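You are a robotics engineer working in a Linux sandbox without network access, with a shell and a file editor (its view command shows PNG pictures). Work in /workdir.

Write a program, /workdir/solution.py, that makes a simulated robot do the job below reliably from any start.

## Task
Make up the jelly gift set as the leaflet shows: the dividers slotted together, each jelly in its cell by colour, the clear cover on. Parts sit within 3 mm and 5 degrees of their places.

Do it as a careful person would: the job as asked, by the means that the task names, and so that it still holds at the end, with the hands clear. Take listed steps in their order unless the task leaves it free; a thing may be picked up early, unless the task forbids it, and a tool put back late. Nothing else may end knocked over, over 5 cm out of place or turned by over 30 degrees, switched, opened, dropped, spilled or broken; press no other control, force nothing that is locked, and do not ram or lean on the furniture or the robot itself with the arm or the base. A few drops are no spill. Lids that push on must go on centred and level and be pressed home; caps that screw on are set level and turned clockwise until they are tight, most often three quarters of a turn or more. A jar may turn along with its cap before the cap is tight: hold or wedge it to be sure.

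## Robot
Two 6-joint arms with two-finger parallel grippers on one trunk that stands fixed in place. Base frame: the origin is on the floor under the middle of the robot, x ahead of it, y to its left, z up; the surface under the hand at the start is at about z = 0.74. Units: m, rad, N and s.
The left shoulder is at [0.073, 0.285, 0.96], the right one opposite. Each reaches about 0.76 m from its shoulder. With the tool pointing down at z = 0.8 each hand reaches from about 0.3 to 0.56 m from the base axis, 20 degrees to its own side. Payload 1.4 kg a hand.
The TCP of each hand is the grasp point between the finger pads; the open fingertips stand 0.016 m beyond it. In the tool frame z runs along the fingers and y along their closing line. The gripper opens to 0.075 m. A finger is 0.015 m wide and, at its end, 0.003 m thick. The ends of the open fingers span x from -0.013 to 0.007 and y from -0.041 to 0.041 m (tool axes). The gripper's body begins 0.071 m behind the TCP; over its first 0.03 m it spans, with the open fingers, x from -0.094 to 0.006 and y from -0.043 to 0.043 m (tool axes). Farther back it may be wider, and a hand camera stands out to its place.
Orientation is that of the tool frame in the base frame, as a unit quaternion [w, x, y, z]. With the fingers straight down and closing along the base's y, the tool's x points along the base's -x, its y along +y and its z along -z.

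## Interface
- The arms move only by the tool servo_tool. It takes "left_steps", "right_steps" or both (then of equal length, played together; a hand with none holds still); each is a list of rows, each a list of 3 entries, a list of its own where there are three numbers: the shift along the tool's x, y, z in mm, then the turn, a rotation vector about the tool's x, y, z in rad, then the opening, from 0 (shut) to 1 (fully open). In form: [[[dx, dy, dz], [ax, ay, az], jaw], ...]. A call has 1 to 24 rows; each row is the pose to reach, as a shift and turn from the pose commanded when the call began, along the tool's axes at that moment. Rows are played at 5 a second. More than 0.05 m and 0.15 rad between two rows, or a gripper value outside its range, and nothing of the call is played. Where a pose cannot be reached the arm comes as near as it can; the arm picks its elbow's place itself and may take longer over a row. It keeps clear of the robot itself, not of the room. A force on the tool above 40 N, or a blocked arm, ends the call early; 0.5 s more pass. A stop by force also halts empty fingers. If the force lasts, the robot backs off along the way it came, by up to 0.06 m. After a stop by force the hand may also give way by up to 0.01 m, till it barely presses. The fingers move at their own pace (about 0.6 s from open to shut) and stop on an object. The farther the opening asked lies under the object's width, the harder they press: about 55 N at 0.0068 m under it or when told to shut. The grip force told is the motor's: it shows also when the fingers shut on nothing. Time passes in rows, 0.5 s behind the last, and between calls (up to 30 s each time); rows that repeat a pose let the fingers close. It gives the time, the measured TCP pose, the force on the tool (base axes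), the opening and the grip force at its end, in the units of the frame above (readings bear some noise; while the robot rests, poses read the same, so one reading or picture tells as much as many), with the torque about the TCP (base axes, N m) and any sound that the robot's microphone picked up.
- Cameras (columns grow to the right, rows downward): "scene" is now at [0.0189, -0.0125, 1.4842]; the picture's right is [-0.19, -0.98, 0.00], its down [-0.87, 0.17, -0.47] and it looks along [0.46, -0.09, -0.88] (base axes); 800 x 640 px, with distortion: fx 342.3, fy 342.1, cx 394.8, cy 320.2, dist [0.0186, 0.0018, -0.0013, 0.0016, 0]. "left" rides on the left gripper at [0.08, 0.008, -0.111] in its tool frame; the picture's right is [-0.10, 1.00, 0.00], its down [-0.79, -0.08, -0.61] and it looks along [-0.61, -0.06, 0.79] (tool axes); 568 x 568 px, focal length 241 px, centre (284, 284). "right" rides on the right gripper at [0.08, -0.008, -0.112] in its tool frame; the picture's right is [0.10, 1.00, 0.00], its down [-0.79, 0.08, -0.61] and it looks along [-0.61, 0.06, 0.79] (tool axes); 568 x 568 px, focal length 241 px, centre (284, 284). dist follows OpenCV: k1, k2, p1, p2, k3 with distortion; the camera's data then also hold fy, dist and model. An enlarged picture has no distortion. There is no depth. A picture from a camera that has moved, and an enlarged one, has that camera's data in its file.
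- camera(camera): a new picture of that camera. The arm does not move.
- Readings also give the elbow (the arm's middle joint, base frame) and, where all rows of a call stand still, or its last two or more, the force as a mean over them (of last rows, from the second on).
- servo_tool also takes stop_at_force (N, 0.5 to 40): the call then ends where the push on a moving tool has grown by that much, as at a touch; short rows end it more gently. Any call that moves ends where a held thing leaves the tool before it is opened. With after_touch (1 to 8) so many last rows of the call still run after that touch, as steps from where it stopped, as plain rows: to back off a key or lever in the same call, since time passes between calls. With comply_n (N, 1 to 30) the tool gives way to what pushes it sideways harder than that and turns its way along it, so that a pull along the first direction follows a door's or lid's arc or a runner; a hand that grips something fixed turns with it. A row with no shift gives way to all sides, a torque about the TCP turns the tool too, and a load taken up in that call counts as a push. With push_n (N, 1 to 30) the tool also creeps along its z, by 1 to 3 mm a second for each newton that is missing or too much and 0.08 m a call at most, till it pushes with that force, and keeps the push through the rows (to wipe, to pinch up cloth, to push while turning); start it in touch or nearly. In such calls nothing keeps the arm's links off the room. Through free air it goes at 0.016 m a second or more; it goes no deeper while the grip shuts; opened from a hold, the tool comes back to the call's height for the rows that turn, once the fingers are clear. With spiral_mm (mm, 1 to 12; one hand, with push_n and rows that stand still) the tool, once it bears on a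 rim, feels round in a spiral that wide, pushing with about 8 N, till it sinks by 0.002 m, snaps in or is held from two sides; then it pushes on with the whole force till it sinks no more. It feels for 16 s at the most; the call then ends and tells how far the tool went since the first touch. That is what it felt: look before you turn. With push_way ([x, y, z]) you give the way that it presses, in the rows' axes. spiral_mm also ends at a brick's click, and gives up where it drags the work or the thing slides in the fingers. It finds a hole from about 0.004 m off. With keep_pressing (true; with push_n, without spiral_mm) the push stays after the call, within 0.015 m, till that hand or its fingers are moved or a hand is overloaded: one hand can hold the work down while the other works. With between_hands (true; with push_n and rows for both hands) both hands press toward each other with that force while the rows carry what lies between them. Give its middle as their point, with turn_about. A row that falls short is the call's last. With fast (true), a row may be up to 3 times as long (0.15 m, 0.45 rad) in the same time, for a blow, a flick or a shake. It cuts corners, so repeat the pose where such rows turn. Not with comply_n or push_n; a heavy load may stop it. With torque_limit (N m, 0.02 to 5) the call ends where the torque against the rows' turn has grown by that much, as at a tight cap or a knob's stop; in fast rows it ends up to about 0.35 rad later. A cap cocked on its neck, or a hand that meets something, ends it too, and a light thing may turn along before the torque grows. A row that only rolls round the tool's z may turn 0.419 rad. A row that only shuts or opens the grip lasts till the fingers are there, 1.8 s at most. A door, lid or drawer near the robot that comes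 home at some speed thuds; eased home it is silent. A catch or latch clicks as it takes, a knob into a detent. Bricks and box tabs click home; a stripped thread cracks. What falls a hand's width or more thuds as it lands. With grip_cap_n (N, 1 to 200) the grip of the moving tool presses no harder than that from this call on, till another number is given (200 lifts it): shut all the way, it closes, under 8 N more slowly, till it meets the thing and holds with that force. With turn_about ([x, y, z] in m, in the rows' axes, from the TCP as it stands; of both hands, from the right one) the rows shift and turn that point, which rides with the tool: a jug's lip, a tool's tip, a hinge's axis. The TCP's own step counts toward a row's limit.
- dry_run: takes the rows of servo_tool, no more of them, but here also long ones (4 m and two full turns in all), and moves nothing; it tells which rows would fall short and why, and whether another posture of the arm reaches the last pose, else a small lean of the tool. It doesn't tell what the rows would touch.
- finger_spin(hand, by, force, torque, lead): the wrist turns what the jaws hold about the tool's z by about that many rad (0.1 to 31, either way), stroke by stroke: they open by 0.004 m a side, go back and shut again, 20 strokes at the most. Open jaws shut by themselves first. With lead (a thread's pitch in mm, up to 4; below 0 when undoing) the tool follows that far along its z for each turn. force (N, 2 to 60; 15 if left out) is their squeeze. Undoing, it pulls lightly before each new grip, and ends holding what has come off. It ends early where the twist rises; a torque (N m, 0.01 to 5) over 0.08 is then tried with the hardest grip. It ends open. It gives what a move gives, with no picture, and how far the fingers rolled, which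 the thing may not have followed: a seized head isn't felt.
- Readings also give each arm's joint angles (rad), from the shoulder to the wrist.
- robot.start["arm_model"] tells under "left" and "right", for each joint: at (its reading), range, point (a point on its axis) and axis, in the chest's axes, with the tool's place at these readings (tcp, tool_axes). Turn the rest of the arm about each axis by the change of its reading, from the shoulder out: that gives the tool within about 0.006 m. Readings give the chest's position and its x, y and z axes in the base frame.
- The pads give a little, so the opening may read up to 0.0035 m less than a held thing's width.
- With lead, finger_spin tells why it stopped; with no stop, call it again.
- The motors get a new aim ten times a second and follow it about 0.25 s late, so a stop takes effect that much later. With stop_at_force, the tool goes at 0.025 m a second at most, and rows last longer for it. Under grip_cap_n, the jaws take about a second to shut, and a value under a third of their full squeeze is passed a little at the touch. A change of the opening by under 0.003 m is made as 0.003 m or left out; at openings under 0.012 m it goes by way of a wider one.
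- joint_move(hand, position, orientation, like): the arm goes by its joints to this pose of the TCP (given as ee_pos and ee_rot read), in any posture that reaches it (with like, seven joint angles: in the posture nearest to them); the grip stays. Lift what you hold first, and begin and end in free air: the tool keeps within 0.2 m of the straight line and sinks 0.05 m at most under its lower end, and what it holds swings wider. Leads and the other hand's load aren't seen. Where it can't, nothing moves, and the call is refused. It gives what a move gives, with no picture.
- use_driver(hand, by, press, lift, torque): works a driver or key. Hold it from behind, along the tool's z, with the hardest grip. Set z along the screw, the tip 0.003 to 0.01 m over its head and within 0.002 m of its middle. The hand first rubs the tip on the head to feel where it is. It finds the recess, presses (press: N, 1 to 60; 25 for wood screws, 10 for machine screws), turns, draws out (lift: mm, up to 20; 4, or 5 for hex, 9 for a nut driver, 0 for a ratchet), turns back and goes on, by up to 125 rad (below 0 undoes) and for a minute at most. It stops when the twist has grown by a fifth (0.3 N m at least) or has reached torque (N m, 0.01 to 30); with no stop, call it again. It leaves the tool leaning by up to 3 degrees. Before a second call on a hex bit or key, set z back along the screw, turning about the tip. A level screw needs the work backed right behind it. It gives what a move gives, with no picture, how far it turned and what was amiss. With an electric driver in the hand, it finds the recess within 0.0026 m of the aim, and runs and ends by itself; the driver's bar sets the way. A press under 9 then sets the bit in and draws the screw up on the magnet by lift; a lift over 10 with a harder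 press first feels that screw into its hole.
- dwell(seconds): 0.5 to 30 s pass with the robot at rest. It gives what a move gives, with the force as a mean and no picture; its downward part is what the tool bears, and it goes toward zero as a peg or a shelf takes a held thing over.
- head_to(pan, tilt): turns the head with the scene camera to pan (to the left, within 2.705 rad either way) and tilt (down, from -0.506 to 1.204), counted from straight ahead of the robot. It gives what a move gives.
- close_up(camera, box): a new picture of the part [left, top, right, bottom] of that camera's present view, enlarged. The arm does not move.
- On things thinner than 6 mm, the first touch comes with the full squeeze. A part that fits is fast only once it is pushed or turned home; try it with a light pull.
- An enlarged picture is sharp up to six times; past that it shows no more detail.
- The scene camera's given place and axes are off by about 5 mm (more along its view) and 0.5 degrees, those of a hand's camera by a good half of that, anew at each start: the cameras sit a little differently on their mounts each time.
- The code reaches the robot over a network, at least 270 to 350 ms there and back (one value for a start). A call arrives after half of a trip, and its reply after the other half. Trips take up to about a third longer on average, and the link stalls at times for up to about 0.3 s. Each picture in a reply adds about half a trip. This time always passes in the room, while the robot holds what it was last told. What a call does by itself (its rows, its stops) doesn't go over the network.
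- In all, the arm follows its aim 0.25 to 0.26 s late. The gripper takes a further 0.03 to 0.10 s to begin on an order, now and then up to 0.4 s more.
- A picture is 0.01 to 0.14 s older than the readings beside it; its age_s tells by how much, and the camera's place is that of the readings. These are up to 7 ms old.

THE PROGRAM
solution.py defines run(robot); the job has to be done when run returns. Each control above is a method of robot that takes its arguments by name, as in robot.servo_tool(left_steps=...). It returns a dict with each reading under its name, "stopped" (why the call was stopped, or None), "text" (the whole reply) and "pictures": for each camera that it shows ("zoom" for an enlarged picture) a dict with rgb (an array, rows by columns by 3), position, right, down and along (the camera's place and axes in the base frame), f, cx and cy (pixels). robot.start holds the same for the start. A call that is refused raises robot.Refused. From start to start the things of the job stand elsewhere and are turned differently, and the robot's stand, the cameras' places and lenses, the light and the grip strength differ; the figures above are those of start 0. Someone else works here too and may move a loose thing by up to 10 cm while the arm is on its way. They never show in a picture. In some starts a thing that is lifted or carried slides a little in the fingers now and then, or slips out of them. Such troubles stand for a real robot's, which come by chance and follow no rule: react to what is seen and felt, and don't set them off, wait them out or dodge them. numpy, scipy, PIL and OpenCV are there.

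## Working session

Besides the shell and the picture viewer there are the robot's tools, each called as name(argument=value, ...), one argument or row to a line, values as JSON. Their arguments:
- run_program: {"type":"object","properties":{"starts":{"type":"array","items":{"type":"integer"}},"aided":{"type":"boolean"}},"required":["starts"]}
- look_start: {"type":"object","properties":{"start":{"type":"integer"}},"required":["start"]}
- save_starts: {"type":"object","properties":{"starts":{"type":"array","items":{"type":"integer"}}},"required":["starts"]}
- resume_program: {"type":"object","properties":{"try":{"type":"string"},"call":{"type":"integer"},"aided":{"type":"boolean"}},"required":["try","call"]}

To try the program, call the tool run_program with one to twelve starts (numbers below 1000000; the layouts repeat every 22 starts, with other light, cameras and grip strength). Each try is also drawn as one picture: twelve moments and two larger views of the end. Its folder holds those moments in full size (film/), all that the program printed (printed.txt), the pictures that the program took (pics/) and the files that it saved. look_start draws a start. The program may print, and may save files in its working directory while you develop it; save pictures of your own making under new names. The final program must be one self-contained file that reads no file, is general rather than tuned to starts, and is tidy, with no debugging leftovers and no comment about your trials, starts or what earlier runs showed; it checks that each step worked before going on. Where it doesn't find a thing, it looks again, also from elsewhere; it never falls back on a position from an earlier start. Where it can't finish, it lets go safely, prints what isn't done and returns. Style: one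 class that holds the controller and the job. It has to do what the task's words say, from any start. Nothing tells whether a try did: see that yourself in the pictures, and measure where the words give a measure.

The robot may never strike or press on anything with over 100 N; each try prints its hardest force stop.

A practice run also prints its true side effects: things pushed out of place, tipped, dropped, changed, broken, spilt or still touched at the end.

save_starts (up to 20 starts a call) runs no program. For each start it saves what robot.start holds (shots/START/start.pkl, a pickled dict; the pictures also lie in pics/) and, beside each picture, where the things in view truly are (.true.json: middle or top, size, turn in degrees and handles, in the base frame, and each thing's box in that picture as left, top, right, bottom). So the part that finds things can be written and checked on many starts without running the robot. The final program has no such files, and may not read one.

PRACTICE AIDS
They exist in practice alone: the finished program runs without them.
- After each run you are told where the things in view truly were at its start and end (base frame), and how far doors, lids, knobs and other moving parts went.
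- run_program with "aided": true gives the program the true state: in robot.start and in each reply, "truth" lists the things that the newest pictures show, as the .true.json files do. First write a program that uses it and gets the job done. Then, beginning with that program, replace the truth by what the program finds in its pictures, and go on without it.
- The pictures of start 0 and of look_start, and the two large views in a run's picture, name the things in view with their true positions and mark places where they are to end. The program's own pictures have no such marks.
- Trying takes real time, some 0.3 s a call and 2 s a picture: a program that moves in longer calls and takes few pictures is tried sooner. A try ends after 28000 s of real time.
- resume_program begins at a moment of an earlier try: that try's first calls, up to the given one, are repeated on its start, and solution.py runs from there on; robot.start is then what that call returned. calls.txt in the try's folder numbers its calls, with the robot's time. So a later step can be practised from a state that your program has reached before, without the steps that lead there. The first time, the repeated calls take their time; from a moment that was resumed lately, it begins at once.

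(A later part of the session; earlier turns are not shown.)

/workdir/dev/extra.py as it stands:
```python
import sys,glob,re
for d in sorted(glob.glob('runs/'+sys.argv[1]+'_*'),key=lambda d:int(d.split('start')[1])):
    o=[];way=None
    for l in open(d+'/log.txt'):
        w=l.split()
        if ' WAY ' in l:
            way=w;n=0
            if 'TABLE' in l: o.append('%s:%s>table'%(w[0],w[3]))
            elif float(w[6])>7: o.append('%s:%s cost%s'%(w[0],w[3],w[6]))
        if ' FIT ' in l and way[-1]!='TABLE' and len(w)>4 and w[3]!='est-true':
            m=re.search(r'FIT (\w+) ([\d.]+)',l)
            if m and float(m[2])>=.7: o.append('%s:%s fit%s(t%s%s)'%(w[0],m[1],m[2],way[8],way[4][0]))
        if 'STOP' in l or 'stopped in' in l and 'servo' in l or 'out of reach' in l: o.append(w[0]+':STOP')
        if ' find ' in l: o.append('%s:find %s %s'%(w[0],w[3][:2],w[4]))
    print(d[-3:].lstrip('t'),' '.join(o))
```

run_program(
  starts=[56,57,58,59,60,61,62,63,64,65,48,51],
  aided=true,
)

```text
start 56: the program ran to its end; ended at 899 s after 515 calls; force stops 0; side effects: none; picture: runs/022_start56/film.png
truly, at the start (base frame, m): wooden gift tray middle [0.524, -0.079, 0.757], turned -93.0 degrees; long divider middle [0.316, -0.011, 0.762], turned -75.0 degrees; long divider middle [0.351, -0.001, 0.762], turned -75.0 degrees; short divider middle [0.279, 0.246, 0.762], turned -92.0 degrees; short divider middle [0.315, 0.245, 0.762], turned -92.0 degrees; short divider middle [0.351, 0.244, 0.762], turned -92.0 degrees; orange jelly middle [0.322, -0.311, 0.762], turned -27.0 degrees; purple jelly middle [0.343, -0.206, 0.762], turned -66.0 degrees; green jelly middle [0.534, -0.252, 0.762], turned -101.0 degrees; pink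 jelly middle [0.324, -0.388, 0.762], turned 105.0 degrees; yellow jelly middle [0.627, -0.433, 0.762], turned -33.0 degrees; red jelly middle [0.652, -0.314, 0.762], turned -71.0 degrees; red jelly middle [0.447, -0.491, 0.762], turned -71.0 degrees; yellow jelly middle [0.5, -0.413, 0.762], turned 3.0 degrees; pink jelly middle [0.467, -0.256, 0.762], turned -94.0 degrees; green jelly middle [0.366, -0.5, 0.762], turned -2.0 degrees
truly, at the end (base frame, m): wooden gift tray middle [0.537, -0.079, 0.757], turned -94.0 degrees; long divider middle [0.564, -0.081, 0.76], turned -94.0 degrees; long divider middle [0.51, -0.077, 0.76], turned -94.0 degrees; short divider middle [0.534, -0.133, 0.76], turned 176.0 degrees; short divider middle [0.537, -0.079, 0.76], turned 176.0 degrees; short divider middle [0.541, -0.025, 0.76], turned -4.0 degrees; orange jelly middle [0.478, -0.156, 0.768], turned 97.0 degrees; purple jelly middle [0.483, -0.103, 0.768], turned 27.0 degrees; green jelly middle [0.588, -0.11, 0.768], turned -68.0 degrees; pink jelly middle [0.489, 0.005, 0.768], turned 86.0 degrees; yellow jelly middle [0.532, -0.161, 0.768], turned 22.0 degrees; red jelly middle [0.535, -0.107, 0.768], turned -31.0 degrees; red jelly middle [0.539, -0.053, 0.768], turned -16.0 degrees; yellow jelly middle [0.542, 0.001, 0.768], turned 21.0 degrees; pink jelly middle [0.586, -0.163, 0.768], turned -24.0 degrees; green jelly middle [0.485, -0.049, 0.768], turned 75.0 degrees
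[515] The gift set is made up.
calls 515, 898 s, cpu 150 s; found 21; misfits co0.21 sh0.13 sh0.15 sh0.12 lo0.11 lo0.11 or0.62 or0.17 pu0.37 pu0.36 gr0.16 gr0.62 pi0.20 pi0.15 ye0.49 ye0.19 re0.22 re0.41

start 57: the program ran to its end; ended at 981 s after 556 calls; force stops 0; side effects: none; picture: runs/022_start57/film.png
truly, at the start (base frame, m): wooden gift tray middle [0.633, -0.082, 0.757], turned 90.0 degrees; long divider middle [0.42, -0.053, 0.762], turned -116.0 degrees; long divider middle [0.452, -0.068, 0.762], turned -116.0 degrees; short divider middle [0.349, 0.166, 0.762], turned -76.0 degrees; short divider middle [0.384, 0.175, 0.762], turned -76.0 degrees; short divider middle [0.419, 0.184, 0.762], turned -76.0 degrees; orange jelly middle [0.414, -0.366, 0.762], turned -73.0 degrees; purple jelly middle [0.386, -0.236, 0.762], turned -89.0 degrees; green jelly middle [0.66, -0.254, 0.762], turned 4.0 degrees; pink jelly middle [0.344, -0.385, 0.762], turned 169.0 degrees; yellow jelly middle [0.595, -0.476, 0.762], turned 64.0 degrees; red jelly middle [0.588, -0.288, 0.762], turned -101.0 degrees; red jelly middle [0.42, -0.468, 0.762], turned -28.0 degrees; yellow jelly middle [0.511, -0.503, 0.762], turned -103.0 degrees; pink jelly middle [0.503, -0.276, 0.762], turned -98.0 degrees; green jelly middle [0.44, -0.549, 0.762], turned 168.0 degrees
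truly, at the end (base frame, m): wooden gift tray middle [0.597, -0.07, 0.757], turned 67.0 degrees; long divider middle [0.572, -0.059, 0.76], turned -113.0 degrees; long divider middle [0.622, -0.08, 0.76], turned -113.0 degrees; short divider middle [0.597, -0.07, 0.76], turned 157.0 degrees; short divider middle [0.576, -0.119, 0.76], turned 157.0 degrees; short divider middle [0.618, -0.02, 0.76], turned -23.0 degrees; orange jelly middle [0.517, -0.125, 0.768], turned 10.0 degrees; purple jelly middle [0.535, -0.074, 0.768], turned -134.0 degrees; green jelly middle [0.558, -0.025, 0.768], turned 19.0 degrees; pink jelly middle [0.579, 0.025, 0.768], turned 153.0 degrees; yellow jelly middle [0.63, 0.004, 0.768], turned 108.0 degrees; red jelly middle [0.588, -0.095, 0.768], turned -79.0 degrees; red jelly middle [0.607, -0.044, 0.768], turned 68.0 degrees; yellow jelly middle [0.565, -0.144, 0.768], turned -59.0 degrees; pink jelly middle [0.615, -0.165, 0.768], turned -114.0 degrees; green jelly middle [0.636, -0.117, 0.768], turned -103.0 degrees
[509] the left arm was stopped on its way: stopped in row 8 (left hand): the held thing left the tool; the commanded pose is now the measured one
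[556] The gift set is made up.
calls 556, 979 s, cpu 167 s; found 21; misfits co0.21 sh0.04 sh0.06 sh0.20 lo0.12 lo0.12 or0.57 or0.60 pu0.26 pu0.53 gr0.33 gr0.47 pi0.52 pi0.30 ye0.12 ye0.42 re0.16 re0.59

start 58: the program ran to its end; ended at 981 s after 548 calls; force stops 0; side effects: none; picture: runs/022_start58/film.png
truly, at the start (base frame, m): wooden gift tray middle [0.537, -0.103, 0.757], turned -90.0 degrees; long divider middle [0.308, -0.03, 0.762], turned -69.0 degrees; long divider middle [0.341, -0.017, 0.762], turned -69.0 degrees; short divider middle [0.322, 0.207, 0.762], turned -88.0 degrees; short divider middle [0.358, 0.209, 0.762], turned -88.0 degrees; short divider middle [0.394, 0.21, 0.762], turned -88.0 degrees; orange jelly middle [0.294, -0.367, 0.762], turned -76.0 degrees; purple jelly middle [0.333, -0.272, 0.762], turned 109.0 degrees; green jelly middle [0.51, -0.32, 0.762], turned -117.0 degrees; pink jelly middle [0.321, -0.461, 0.762], turned -83.0 degrees; yellow jelly middle [0.538, -0.455, 0.762], turned -79.0 degrees; red jelly middle [0.641, -0.401, 0.762], turned -66.0 degrees; red jelly middle [0.431, -0.541, 0.762], turned -103.0 degrees; yellow jelly middle [0.442, -0.461, 0.762], turned -111.0 degrees; pink jelly middle [0.426, -0.293, 0.762], turned -100.0 degrees; green jelly middle [0.353, -0.544, 0.762], turned -99.0 degrees
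truly, at the end (base frame, m): wooden gift tray middle [0.549, -0.13, 0.757], turned -106.0 degrees; long divider middle [0.575, -0.137, 0.76], turned -106.0 degrees; long divider middle [0.523, -0.122, 0.76], turned -106.0 degrees; short divider middle [0.563, -0.078, 0.76], turned 164.0 degrees; short divider middle [0.549, -0.129, 0.76], turned 164.0 degrees; short divider middle [0.534, -0.181, 0.76], turned 164.0 degrees; orange jelly middle [0.623, -0.066, 0.768], turned -101.0 degrees; purple jelly middle [0.489, -0.141, 0.768], turned 47.0 degrees; green jelly middle [0.594, -0.169, 0.768], turned -89.0 degrees; pink jelly middle [0.519, -0.036, 0.768], turned -93.0 degrees; yellow jelly middle [0.527, -0.207, 0.768], turned -118.0 degrees; red jelly middle [0.54, -0.156, 0.768], turned -30.0 degrees; red jelly middle [0.556, -0.102, 0.768], turned -38.0 degrees; yellow jelly middle [0.571, -0.052, 0.768], turned -15.0 degrees; pink jelly middle [0.578, -0.222, 0.768], turned -125.0 degrees; green jelly middle [0.504, -0.089, 0.768], turned -11.0 degrees
[36] the tray is not where it should be
[548] The gift set is made up.
calls 548, 980 s, cpu 166 s; found 21; misfits co0.36 sh0.22 sh0.20 sh0.08 lo0.08 lo0.09 or0.24 or0.53 pu0.70 pu0.34 gr0.12 gr0.38 pi0.25 pi0.12 ye0.39 ye0.21 re0.51 re0.45

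start 59: the program ran to its end; ended at 887 s after 506 calls; force stops 0; side effects: none; picture: runs/022_start59/film.png
truly, at the start (base frame, m): wooden gift tray middle [0.491, -0.043, 0.757], turned -93.0 degrees; long divider middle [0.312, -0.037, 0.762], turned -89.0 degrees; long divider middle [0.348, -0.036, 0.762], turned -89.0 degrees; short divider middle [0.287, 0.269, 0.762], turned -84.0 degrees; short divider middle [0.323, 0.273, 0.762], turned -84.0 degrees; short divider middle [0.359, 0.277, 0.762], turned -84.0 degrees; orange jelly middle [0.413, -0.327, 0.762], turned -89.0 degrees; purple jelly middle [0.329, -0.266, 0.762], turned 20.0 degrees; green jelly middle [0.648, -0.113, 0.762], turned 178.0 degrees; pink jelly middle [0.324, -0.362, 0.762], turned -65.0 degrees; yellow jelly middle [0.708, -0.414, 0.762], turned 139.0 degrees; red jelly middle [0.641, -0.251, 0.762], turned 2.0 degrees; red jelly middle [0.425, -0.499, 0.762], turned -104.0 degrees; yellow jelly middle [0.447, -0.416, 0.762], turned -92.0 degrees; pink jelly middle [0.479, -0.232, 0.762], turned 64.0 degrees; green jelly middle [0.344, -0.445, 0.762], turned -108.0 degrees
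truly, at the end (base frame, m): wooden gift tray middle [0.491, -0.042, 0.757], turned -93.0 degrees; long divider middle [0.464, -0.041, 0.76], turned -93.0 degrees; long divider middle [0.518, -0.043, 0.76], turned -93.0 degrees; short divider middle [0.491, -0.042, 0.76], turned -3.0 degrees; short divider middle [0.494, 0.012, 0.76], turned -3.0 degrees; short divider middle [0.488, -0.096, 0.76], turned -3.0 degrees; orange jelly middle [0.433, -0.12, 0.768], turned -41.0 degrees; purple jelly middle [0.436, -0.066, 0.768], turned -59.0 degrees; green jelly middle [0.439, -0.012, 0.768], turned -156.0 degrees; pink jelly middle [0.541, -0.126, 0.768], turned -99.0 degrees; yellow jelly middle [0.486, -0.122, 0.768], turned -166.0 degrees; red jelly middle [0.489, -0.069, 0.768], turned 42.0 degrees; red jelly middle [0.492, -0.016, 0.768], turned -34.0 degrees; yellow jelly middle [0.495, 0.039, 0.768], turned 8.0 degrees; pink jelly middle [0.441, 0.042, 0.768], turned 129.0 degrees; green jelly middle [0.543, -0.072, 0.768], turned 30.0 degrees
[372] the pink is not where it should be
[506] The gift set is made up.
calls 506, 886 s, cpu 152 s; found 21; misfits co0.10 sh0.17 sh0.10 sh0.06 lo0.15 lo0.11 or0.32 or0.44 pu0.29 pu0.36 gr0.21 gr0.22 pi0.19 pi0.16 ye0.19 ye0.54 re0.33 re0.21

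start 60: the program ran to its end; ended at 1056 s after 594 calls; force stops 0; side effects: none; picture: runs/022_start60/film.png
truly, at the start (base frame, m): wooden gift tray middle [0.602, -0.031, 0.757], turned -84.0 degrees; long divider middle [0.332, -0.036, 0.762], turned -87.0 degrees; long divider middle [0.368, -0.034, 0.762], turned -87.0 degrees; short divider middle [0.365, 0.178, 0.762], turned -87.0 degrees; short divider middle [0.401, 0.18, 0.762], turned -87.0 degrees; short divider middle [0.437, 0.182, 0.762], turned -87.0 degrees; orange jelly middle [0.352, -0.303, 0.762], turned -23.0 degrees; purple jelly middle [0.382, -0.216, 0.762], turned 19.0 degrees; green jelly middle [0.613, -0.23, 0.762], turned -139.0 degrees; pink jelly middle [0.396, -0.389, 0.762], turned -97.0 degrees; yellow jelly middle [0.693, -0.287, 0.762], turned -114.0 degrees; red jelly middle [0.748, -0.378, 0.762], turned 3.0 degrees; red jelly middle [0.491, -0.509, 0.762], turned 10.0 degrees; yellow jelly middle [0.511, -0.414, 0.762], turned -65.0 degrees; pink jelly middle [0.454, -0.215, 0.762], turned -76.0 degrees; green jelly middle [0.407, -0.519, 0.762], turned -55.0 degrees
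truly, at the end (base frame, m): wooden gift tray middle [0.572, -0.022, 0.757], turned -108.0 degrees; long divider middle [0.547, -0.014, 0.76], turned -108.0 degrees; long divider middle [0.598, -0.031, 0.76], turned -108.0 degrees; short divider middle [0.589, 0.029, 0.76], turned -18.0 degrees; short divider middle [0.573, -0.023, 0.76], turned -18.0 degrees; short divider middle [0.556, -0.074, 0.76], turned -18.0 degrees; orange jelly middle [0.65, 0.038, 0.768], turned 20.0 degrees; purple jelly middle [0.513, -0.031, 0.768], turned -29.0 degrees; green jelly middle [0.53, 0.019, 0.768], turned -119.0 degrees; pink jelly middle [0.546, 0.07, 0.768], turned 6.0 degrees; yellow jelly middle [0.547, -0.1, 0.768], turned -86.0 degrees; red jelly middle [0.564, -0.048, 0.768], turned 30.0 degrees; red jelly middle [0.58, 0.003, 0.768], turned 60.0 degrees; yellow jelly middle [0.597, 0.054, 0.768], turned 15.0 degrees; pink jelly middle [0.597, -0.116, 0.768], turned -28.0 degrees; green jelly middle [0.616, -0.065, 0.768], turned -42.0 degrees
[329] the pink is not where it should be
[594] The gift set is made up.
calls 594, 1055 s, cpu 175 s; found 21; misfits co0.40 sh0.08 sh0.09 sh0.14 lo0.02 lo0.08 or0.26 or0.42 pu0.17 pu0.18 gr0.21 gr0.32 pi0.42 pi0.51 ye0.56 ye0.15 re0.35 re0.12

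start 61: the program ran to its end; ended at 859 s after 488 calls; force stops 0; side effects: none; picture: runs/022_start61/film.png
truly, at the start (base frame, m): wooden gift tray middle [0.52, -0.135, 0.757], turned -83.0 degrees; long divider middle [0.338, -0.05, 0.762], turned -96.0 degrees; long divider middle [0.374, -0.054, 0.762], turned -96.0 degrees; short divider middle [0.286, 0.167, 0.762], turned -94.0 degrees; short divider middle [0.322, 0.165, 0.762], turned -94.0 degrees; short divider middle [0.358, 0.162, 0.762], turned -94.0 degrees; orange jelly middle [0.366, -0.422, 0.762], turned -76.0 degrees; purple jelly middle [0.339, -0.257, 0.762], turned -95.0 degrees; green jelly middle [0.635, -0.341, 0.762], turned -43.0 degrees; pink jelly middle [0.299, -0.499, 0.762], turned -79.0 degrees; yellow jelly middle [0.626, -0.507, 0.762], turned 60.0 degrees; red jelly middle [0.552, -0.366, 0.762], turned -164.0 degrees; red jelly middle [0.455, -0.595, 0.762], turned -152.0 degrees; yellow jelly middle [0.505, -0.521, 0.762], turned -2.0 degrees; pink jelly middle [0.393, -0.343, 0.762], turned -108.0 degrees; green jelly middle [0.432, -0.497, 0.762], turned -124.0 degrees
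truly, at the end (base frame, m): wooden gift tray middle [0.524, -0.132, 0.757], turned -83.0 degrees; long divider middle [0.551, -0.129, 0.76], turned 97.0 degrees; long divider middle [0.497, -0.135, 0.76], turned -83.0 degrees; short divider middle [0.518, -0.078, 0.76], turned -173.0 degrees; short divider middle [0.524, -0.132, 0.76], turned -174.0 degrees; short divider middle [0.53, -0.186, 0.76], turned -173.0 degrees; orange jelly middle [0.568, -0.045, 0.768], turned 58.0 degrees; purple jelly middle [0.474, -0.164, 0.768], turned -133.0 degrees; green jelly middle [0.467, -0.112, 0.768], turned 17.0 degrees; pink jelly middle [0.462, -0.058, 0.768], turned 47.0 degrees; yellow jelly middle [0.532, -0.212, 0.768], turned 134.0 degrees; red jelly middle [0.526, -0.159, 0.768], turned -105.0 degrees; red jelly middle [0.52, -0.106, 0.768], turned -63.0 degrees; yellow jelly middle [0.514, -0.051, 0.768], turned 50.0 degrees; pink jelly middle [0.586, -0.206, 0.768], turned -71.0 degrees; green jelly middle [0.58, -0.153, 0.768], turned -49.0 degrees
[488] The gift set is made up.
calls 488, 858 s, cpu 143 s; found 21; misfits co0.28 sh0.12 sh0.09 sh0.04 lo0.14 lo0.15 or0.21 or0.57 pu0.25 pu0.44 gr0.60 gr0.33 pi0.34 pi0.31 ye0.33 ye0.44 re0.47 re0.46

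start 62: the program ran to its end; ended at 903 s after 486 calls; force stops 0; side effects: none; picture: runs/022_start62/film.png
truly, at the start (base frame, m): wooden gift tray middle [0.551, -0.011, 0.757], turned -94.0 degrees; long divider middle [0.354, -0.042, 0.762], turned -99.0 degrees; long divider middle [0.39, -0.048, 0.762], turned -99.0 degrees; short divider middle [0.348, 0.253, 0.762], turned -81.0 degrees; short divider middle [0.383, 0.258, 0.762], turned -81.0 degrees; short divider middle [0.419, 0.264, 0.762], turned -81.0 degrees; orange jelly middle [0.349, -0.28, 0.762], turned -104.0 degrees; purple jelly middle [0.388, -0.206, 0.762], turned -95.0 degrees; green jelly middle [0.701, -0.226, 0.762], turned 111.0 degrees; pink jelly middle [0.421, -0.395, 0.762], turned -105.0 degrees; yellow jelly middle [0.697, -0.336, 0.762], turned -154.0 degrees; red jelly middle [0.611, -0.197, 0.762], turned -69.0 degrees; red jelly middle [0.584, -0.326, 0.762], turned -117.0 degrees; yellow jelly middle [0.504, -0.382, 0.762], turned -58.0 degrees; pink jelly middle [0.53, -0.196, 0.762], turned 162.0 degrees; green jelly middle [0.341, -0.397, 0.762], turned -65.0 degrees
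truly, at the end (base frame, m): wooden gift tray middle [0.526, 0.001, 0.757], turned -109.0 degrees; long divider middle [0.5, 0.009, 0.76], turned -109.0 degrees; long divider middle [0.551, -0.008, 0.76], turned -109.0 degrees; short divider middle [0.543, 0.052, 0.76], turned -19.0 degrees; short divider middle [0.526, 0.001, 0.76], turned -19.0 degrees; short divider middle [0.509, -0.05, 0.76], turned -19.0 degrees; orange jelly middle [0.45, -0.059, 0.768], turned -162.0 degrees; purple jelly middle [0.466, -0.007, 0.768], turned -145.0 degrees; green jelly middle [0.483, 0.043, 0.768], turned 129.0 degrees; pink jelly middle [0.551, -0.094, 0.768], turned -12.0 degrees; yellow jelly middle [0.499, -0.076, 0.768], turned -121.0 degrees; red jelly middle [0.517, -0.025, 0.768], turned -52.0 degrees; red jelly middle [0.535, 0.025, 0.768], turned -84.0 degrees; yellow jelly middle [0.552, 0.077, 0.768], turned -63.0 degrees; pink jelly middle [0.502, 0.095, 0.768], turned -158.0 degrees; green jelly middle [0.568, -0.042, 0.768], turned -92.0 degrees
[486] The gift set is made up.
calls 486, 902 s, cpu 144 s; found 21; misfits co0.40 sh0.16 sh0.12 sh0.08 lo0.12 lo0.10 or0.53 or0.28 pu0.49 pu0.21 gr0.30 gr0.42 pi0.15 pi0.57 ye0.31 ye0.34 re0.20 re0.51

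start 63: the program ran to its end; ended at 820 s after 455 calls; force stops 0; side effects: none; picture: runs/022_start63/film.png
truly, at the start (base frame, m): wooden gift tray middle [0.488, -0.059, 0.757], turned -83.0 degrees; long divider middle [0.267, -0.043, 0.762], turned -111.0 degrees; long divider middle [0.301, -0.056, 0.762], turned -111.0 degrees; short divider middle [0.247, 0.238, 0.762], turned -107.0 degrees; short divider middle [0.282, 0.227, 0.762], turned -107.0 degrees; short divider middle [0.316, 0.217, 0.762], turned -107.0 degrees; orange jelly middle [0.314, -0.311, 0.762], turned -97.0 degrees; purple jelly middle [0.299, -0.206, 0.762], turned 70.0 degrees; green jelly middle [0.57, -0.318, 0.762], turned 176.0 degrees; pink jelly middle [0.259, -0.403, 0.762], turned 57.0 degrees; yellow jelly middle [0.484, -0.484, 0.762], turned -176.0 degrees; red jelly middle [0.501, -0.235, 0.762], turned -91.0 degrees; red jelly middle [0.402, -0.495, 0.762], turned -179.0 degrees; yellow jelly middle [0.348, -0.404, 0.762], turned -145.0 degrees; pink jelly middle [0.381, -0.25, 0.762], turned -101.0 degrees; green jelly middle [0.264, -0.478, 0.762], turned 178.0 degrees
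truly, at the end (base frame, m): wooden gift tray middle [0.489, -0.059, 0.757], turned -83.0 degrees; long divider middle [0.462, -0.063, 0.76], turned -83.0 degrees; long divider middle [0.515, -0.056, 0.76], turned -83.0 degrees; short divider middle [0.482, -0.006, 0.76], turned -173.0 degrees; short divider middle [0.489, -0.059, 0.76], turned -173.0 degrees; short divider middle [0.495, -0.113, 0.76], turned -173.0 degrees; orange jelly middle [0.531, 0.027, 0.768], turned -112.0 degrees; purple jelly middle [0.438, -0.093, 0.768], turned 18.0 degrees; green jelly middle [0.545, -0.079, 0.768], turned -125.0 degrees; pink jelly middle [0.425, 0.014, 0.768], turned -131.0 degrees; yellow jelly middle [0.479, 0.02, 0.768], turned -116.0 degrees; red jelly middle [0.492, -0.087, 0.768], turned -46.0 degrees; red jelly middle [0.485, -0.033, 0.768], turned -127.0 degrees; yellow jelly middle [0.499, -0.139, 0.768], turned -122.0 degrees; pink jelly middle [0.552, -0.133, 0.768], turned -116.0 degrees; green jelly middle [0.432, -0.039, 0.768], turned -167.0 degrees
[455] The gift set is made up.
calls 455, 819 s, cpu 135 s; found 21; misfits co0.41 sh0.15 sh0.08 sh0.20 lo0.06 lo0.10 or0.68 or0.19 pu0.27 pu0.51 gr0.20 gr0.23 pi0.15 pi0.26 ye0.24 ye0.31 re0.19 re0.28

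start 64: the program ran to its end; ended at 1177 s after 617 calls; force stops 0; side effects: none; picture: runs/022_start64/film.png
truly, at the start (base frame, m): wooden gift tray middle [0.533, 0.014, 0.757], turned -93.0 degrees; long divider middle [0.312, -0.032, 0.762], turned -106.0 degrees; long divider middle [0.346, -0.041, 0.762], turned -106.0 degrees; short divider middle [0.295, 0.307, 0.762], turned -94.0 degrees; short divider middle [0.331, 0.304, 0.762], turned -94.0 degrees; short divider middle [0.367, 0.301, 0.762], turned -94.0 degrees; orange jelly middle [0.291, -0.221, 0.762], turned -89.0 degrees; purple jelly middle [0.365, -0.194, 0.762], turned -86.0 degrees; green jelly middle [0.628, -0.194, 0.762], turned 42.0 degrees; pink jelly middle [0.334, -0.307, 0.762], turned -55.0 degrees; yellow jelly middle [0.634, -0.3, 0.762], turned -135.0 degrees; red jelly middle [0.539, -0.291, 0.762], turned -66.0 degrees; red jelly middle [0.372, -0.387, 0.762], turned -98.0 degrees; yellow jelly middle [0.446, -0.365, 0.762], turned -55.0 degrees; pink jelly middle [0.544, -0.182, 0.762], turned -93.0 degrees; green jelly middle [0.357, -0.468, 0.762], turned -35.0 degrees
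truly, at the end (base frame, m): wooden gift tray middle [0.574, 0.004, 0.757], turned -68.0 degrees; long divider middle [0.6, 0.014, 0.76], turned -68.0 degrees; long divider middle [0.549, -0.006, 0.76], turned -68.0 degrees; short divider middle [0.594, -0.046, 0.76], turned -158.0 degrees; short divider middle [0.574, 0.004, 0.76], turned -158.0 degrees; short divider middle [0.554, 0.055, 0.76], turned -158.0 degrees; orange jelly middle [0.594, 0.099, 0.768], turned -46.0 degrees; purple jelly middle [0.613, 0.049, 0.768], turned -58.0 degrees; green jelly middle [0.633, 0.0, 0.768], turned 116.0 degrees; pink jelly middle [0.493, 0.059, 0.768], turned -79.0 degrees; yellow jelly middle [0.544, 0.078, 0.768], turned -100.0 degrees; red jelly middle [0.564, 0.028, 0.768], turned -30.0 degrees; red jelly middle [0.584, -0.021, 0.768], turned -78.0 degrees; yellow jelly middle [0.603, -0.071, 0.768], turned 70.0 degrees; pink jelly middle [0.654, -0.051, 0.768], turned -73.0 degrees; green jelly middle [0.513, 0.009, 0.768], turned 0.0 degrees
[39] the tray is not where it should be
[174] the tray is not where it should be
[197] the tray is not where it should be
[220] the tray is not where it should be
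[280] the tray is not where it should be
[617] The gift set is made up.
calls 617, 1176 s, cpu 192 s; found 21; misfits co0.19 sh0.04 sh0.12 sh0.15 lo0.06 lo0.03 or0.34 or0.20 pu0.37 pu0.26 gr0.19 gr0.33 pi0.21 pi0.17 ye0.39 ye0.32 re0.15 re0.35

start 65: the program ran to its end; ended at 989 s after 546 calls; force stops 0; side effects: none; picture: runs/022_start65/film.png
truly, at the start (base frame, m): wooden gift tray middle [0.488, -0.037, 0.757], turned -85.0 degrees; long divider middle [0.298, -0.066, 0.762], turned -82.0 degrees; long divider middle [0.334, -0.061, 0.762], turned -82.0 degrees; short divider middle [0.301, 0.213, 0.762], turned -84.0 degrees; short divider middle [0.337, 0.217, 0.762], turned -84.0 degrees; short divider middle [0.373, 0.22, 0.762], turned -84.0 degrees; orange jelly middle [0.362, -0.326, 0.762], turned 146.0 degrees; purple jelly middle [0.328, -0.243, 0.762], turned 32.0 degrees; green jelly middle [0.649, -0.248, 0.762], turned 177.0 degrees; pink jelly middle [0.284, -0.401, 0.762], turned -92.0 degrees; yellow jelly middle [0.648, -0.42, 0.762], turned 170.0 degrees; red jelly middle [0.542, -0.333, 0.762], turned 142.0 degrees; red jelly middle [0.427, -0.497, 0.762], turned -100.0 degrees; yellow jelly middle [0.511, -0.418, 0.762], turned -130.0 degrees; pink jelly middle [0.448, -0.235, 0.762], turned 30.0 degrees; green jelly middle [0.311, -0.483, 0.762], turned -112.0 degrees
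truly, at the end (base frame, m): wooden gift tray middle [0.494, -0.036, 0.757], turned -86.0 degrees; long divider middle [0.467, -0.037, 0.76], turned -86.0 degrees; long divider middle [0.521, -0.033, 0.76], turned -86.0 degrees; short divider middle [0.498, -0.089, 0.76], turned -176.0 degrees; short divider middle [0.494, -0.035, 0.76], turned 4.0 degrees; short divider middle [0.49, 0.019, 0.76], turned 4.0 degrees; orange jelly middle [0.542, 0.049, 0.768], turned 135.0 degrees; purple jelly middle [0.442, -0.067, 0.768], turned -17.0 degrees; green jelly middle [0.437, -0.014, 0.768], turned -142.0 degrees; pink jelly middle [0.435, 0.04, 0.768], turned 47.0 degrees; yellow jelly middle [0.5, -0.116, 0.768], turned -126.0 degrees; red jelly middle [0.496, -0.062, 0.768], turned 109.0 degrees; red jelly middle [0.492, -0.01, 0.768], turned -7.0 degrees; yellow jelly middle [0.489, 0.045, 0.768], turned -74.0 degrees; pink jelly middle [0.553, -0.113, 0.768], turned 35.0 degrees; green jelly middle [0.55, -0.059, 0.768], turned -86.0 degrees
[546] The gift set is made up.
calls 546, 988 s, cpu 158 s; found 21; misfits co0.20 sh0.15 sh0.11 sh0.10 lo0.13 lo0.07 or0.34 or0.35 pu0.30 pu0.30 gr0.24 gr0.29 pi0.53 pi0.25 ye0.30 ye0.38 re0.54 re0.15

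start 48: the program ran to its end; ended at 926 s after 529 calls; force stops 0; side effects: none; picture: runs/022_start48/film.png
truly, at the start (base frame, m): wooden gift tray middle [0.555, -0.066, 0.757], turned -94.0 degrees; long divider middle [0.375, -0.059, 0.762], turned -90.0 degrees; long divider middle [0.411, -0.059, 0.762], turned -90.0 degrees; short divider middle [0.351, 0.293, 0.762], turned -109.0 degrees; short divider middle [0.385, 0.281, 0.762], turned -109.0 degrees; short divider middle [0.419, 0.269, 0.762], turned -109.0 degrees; orange jelly middle [0.406, -0.318, 0.762], turned 105.0 degrees; purple jelly middle [0.4, -0.234, 0.762], turned -106.0 degrees; green jelly middle [0.572, -0.242, 0.762], turned -92.0 degrees; pink jelly middle [0.377, -0.402, 0.762], turned 108.0 degrees; yellow jelly middle [0.562, -0.492, 0.762], turned 145.0 degrees; red jelly middle [0.626, -0.36, 0.762], turned 99.0 degrees; red jelly middle [0.478, -0.504, 0.762], turned 49.0 degrees; yellow jelly middle [0.486, -0.411, 0.762], turned -92.0 degrees; pink jelly middle [0.482, -0.24, 0.762], turned -32.0 degrees; green jelly middle [0.394, -0.512, 0.762], turned 101.0 degrees
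truly, at the end (base frame, m): wooden gift tray middle [0.525, -0.039, 0.757], turned -93.0 degrees; long divider middle [0.552, -0.041, 0.76], turned -93.0 degrees; long divider middle [0.498, -0.038, 0.76], turned -93.0 degrees; short divider middle [0.527, 0.015, 0.76], turned 177.0 degrees; short divider middle [0.525, -0.039, 0.76], turned 177.0 degrees; short divider middle [0.521, -0.093, 0.76], turned 177.0 degrees; orange jelly middle [0.582, 0.038, 0.768], turned -148.0 degrees; purple jelly middle [0.469, -0.063, 0.768], turned -73.0 degrees; green jelly middle [0.472, -0.01, 0.768], turned -149.0 degrees; pink jelly middle [0.475, 0.043, 0.768], turned 104.0 degrees; yellow jelly middle [0.521, -0.121, 0.768], turned -152.0 degrees; red jelly middle [0.524, -0.067, 0.768], turned 146.0 degrees; red jelly middle [0.525, -0.013, 0.768], turned 120.0 degrees; yellow jelly middle [0.529, 0.043, 0.768], turned -82.0 degrees; pink jelly middle [0.573, -0.123, 0.768], turned -29.0 degrees; green jelly middle [0.577, -0.07, 0.768], turned -136.0 degrees
[529] The gift set is made up.
calls 529, 925 s, cpu 153 s; found 21; misfits co0.08 sh0.11 sh0.06 sh0.12 lo0.05 lo0.09 or0.62 or0.24 pu0.75 pu0.15 gr0.40 gr0.17 pi0.47 pi0.52 ye0.25 ye0.38 re0.65 re0.30

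start 51: the program ran to its end; ended at 910 s after 496 calls; force stops 0; side effects: none; picture: runs/022_start51/film.png
truly, at the start (base frame, m): wooden gift tray middle [0.518, -0.04, 0.757], turned -95.0 degrees; long divider middle [0.338, -0.04, 0.762], turned -80.0 degrees; long divider middle [0.373, -0.034, 0.762], turned -80.0 degrees; short divider middle [0.291, 0.232, 0.762], turned -88.0 degrees; short divider middle [0.327, 0.233, 0.762], turned -88.0 degrees; short divider middle [0.363, 0.235, 0.762], turned -88.0 degrees; orange jelly middle [0.298, -0.288, 0.762], turned -112.0 degrees; purple jelly middle [0.339, -0.195, 0.762], turned -100.0 degrees; green jelly middle [0.576, -0.248, 0.762], turned -35.0 degrees; pink jelly middle [0.302, -0.393, 0.762], turned -59.0 degrees; yellow jelly middle [0.511, -0.421, 0.762], turned -67.0 degrees; red jelly middle [0.59, -0.389, 0.762], turned 89.0 degrees; red jelly middle [0.436, -0.502, 0.762], turned -79.0 degrees; yellow jelly middle [0.435, -0.412, 0.762], turned -84.0 degrees; pink jelly middle [0.469, -0.233, 0.762], turned 149.0 degrees; green jelly middle [0.348, -0.464, 0.762], turned -80.0 degrees
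truly, at the end (base frame, m): wooden gift tray middle [0.526, -0.036, 0.757], turned -95.0 degrees; long divider middle [0.553, -0.038, 0.76], turned -95.0 degrees; long divider middle [0.499, -0.034, 0.76], turned -95.0 degrees; short divider middle [0.526, -0.036, 0.76], turned 175.0 degrees; short divider middle [0.53, 0.018, 0.76], turned -5.0 degrees; short divider middle [0.522, -0.089, 0.76], turned 175.0 degrees; orange jelly middle [0.586, 0.041, 0.768], turned -73.0 degrees; purple jelly middle [0.47, -0.058, 0.768], turned -9.0 degrees; green jelly middle [0.577, -0.068, 0.768], turned -4.0 degrees; pink jelly middle [0.479, 0.049, 0.768], turned 78.0 degrees; yellow jelly middle [0.533, 0.044, 0.768], turned 18.0 degrees; red jelly middle [0.524, -0.064, 0.768], turned 137.0 degrees; red jelly middle [0.527, -0.009, 0.768], turned 6.0 degrees; yellow jelly middle [0.52, -0.117, 0.768], turned -15.0 degrees; pink jelly middle [0.573, -0.121, 0.768], turned 151.0 degrees; green jelly middle [0.474, -0.005, 0.768], turned -70.0 degrees
[496] The gift set is made up.
calls 496, 909 s, cpu 145 s; found 21; misfits co0.16 sh0.11 sh0.04 sh0.13 lo0.13 lo0.09 or0.42 or0.21 pu0.20 pu0.21 gr0.17 gr0.46 pi0.20 pi0.17 ye0.16 ye0.50 re0.41 re0.48
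```

```bash
cd /workdir && python3 dev/check.py 022 2>&1 | tail -30 && python3 dev/extra.py 022 2>&1 | tail -30
```

```text
022_start48 15 jellies max 1.7 1.7 med 1.2 dividers 1.2 tilt 0 | ways 20
022_start51 15 jellies max 1.4 1.3 med 0.8 dividers 1.1 tilt 0 | ways 18
022_start56 15 jellies max 1.9 1.4 med 1.0 dividers 0.8 tilt 0 | ways 19
022_start57 15 jellies max 2.1 1.8 med 1.2 dividers 0.7 tilt 0 | ways 20
022_start58 15 jellies max 2.1 1.9 med 1.0 dividers 1.0 tilt 0 | ways 20
022_start59 15 jellies max 1.2 1.0 med 0.5 dividers 0.4 tilt 0 | ways 19
022_start60 15 jellies max 1.8 1.7 med 1.1 dividers 1.4 tilt 0 | ways 21
022_start61 15 jellies max 1.9 1.5 med 1.2 dividers 0.7 tilt 0 | ways 18
022_start62 15 jellies max 1.7 1.5 med 0.7 dividers 0.9 tilt 0 | ways 19
022_start63 15 jellies max 2.0 1.4 med 1.0 dividers 0.8 tilt 0 | ways 18
022_start64 15 jellies max 1.4 1.3 med 0.9 dividers 1.0 tilt 0 | ways 24
022_start65 15 jellies max 1.7 1.2 med 0.8 dividers 1.2 tilt 0 | ways 18
48 33:tray>table 337:re fit0.70(t25r)
51 
56 326:re fit1.00(t25r)
57 31:tray>table 509:STOP 517:find co 1 517:find co 4
58 31:tray>table 41:tray>table
59 380:find pi 1
60 33:tray>table 244:or fit1.07(t55l) 337:find pi 1
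61 
62 33:tray>table
63 
64 34:tray>table 44:tray>table
65 
```

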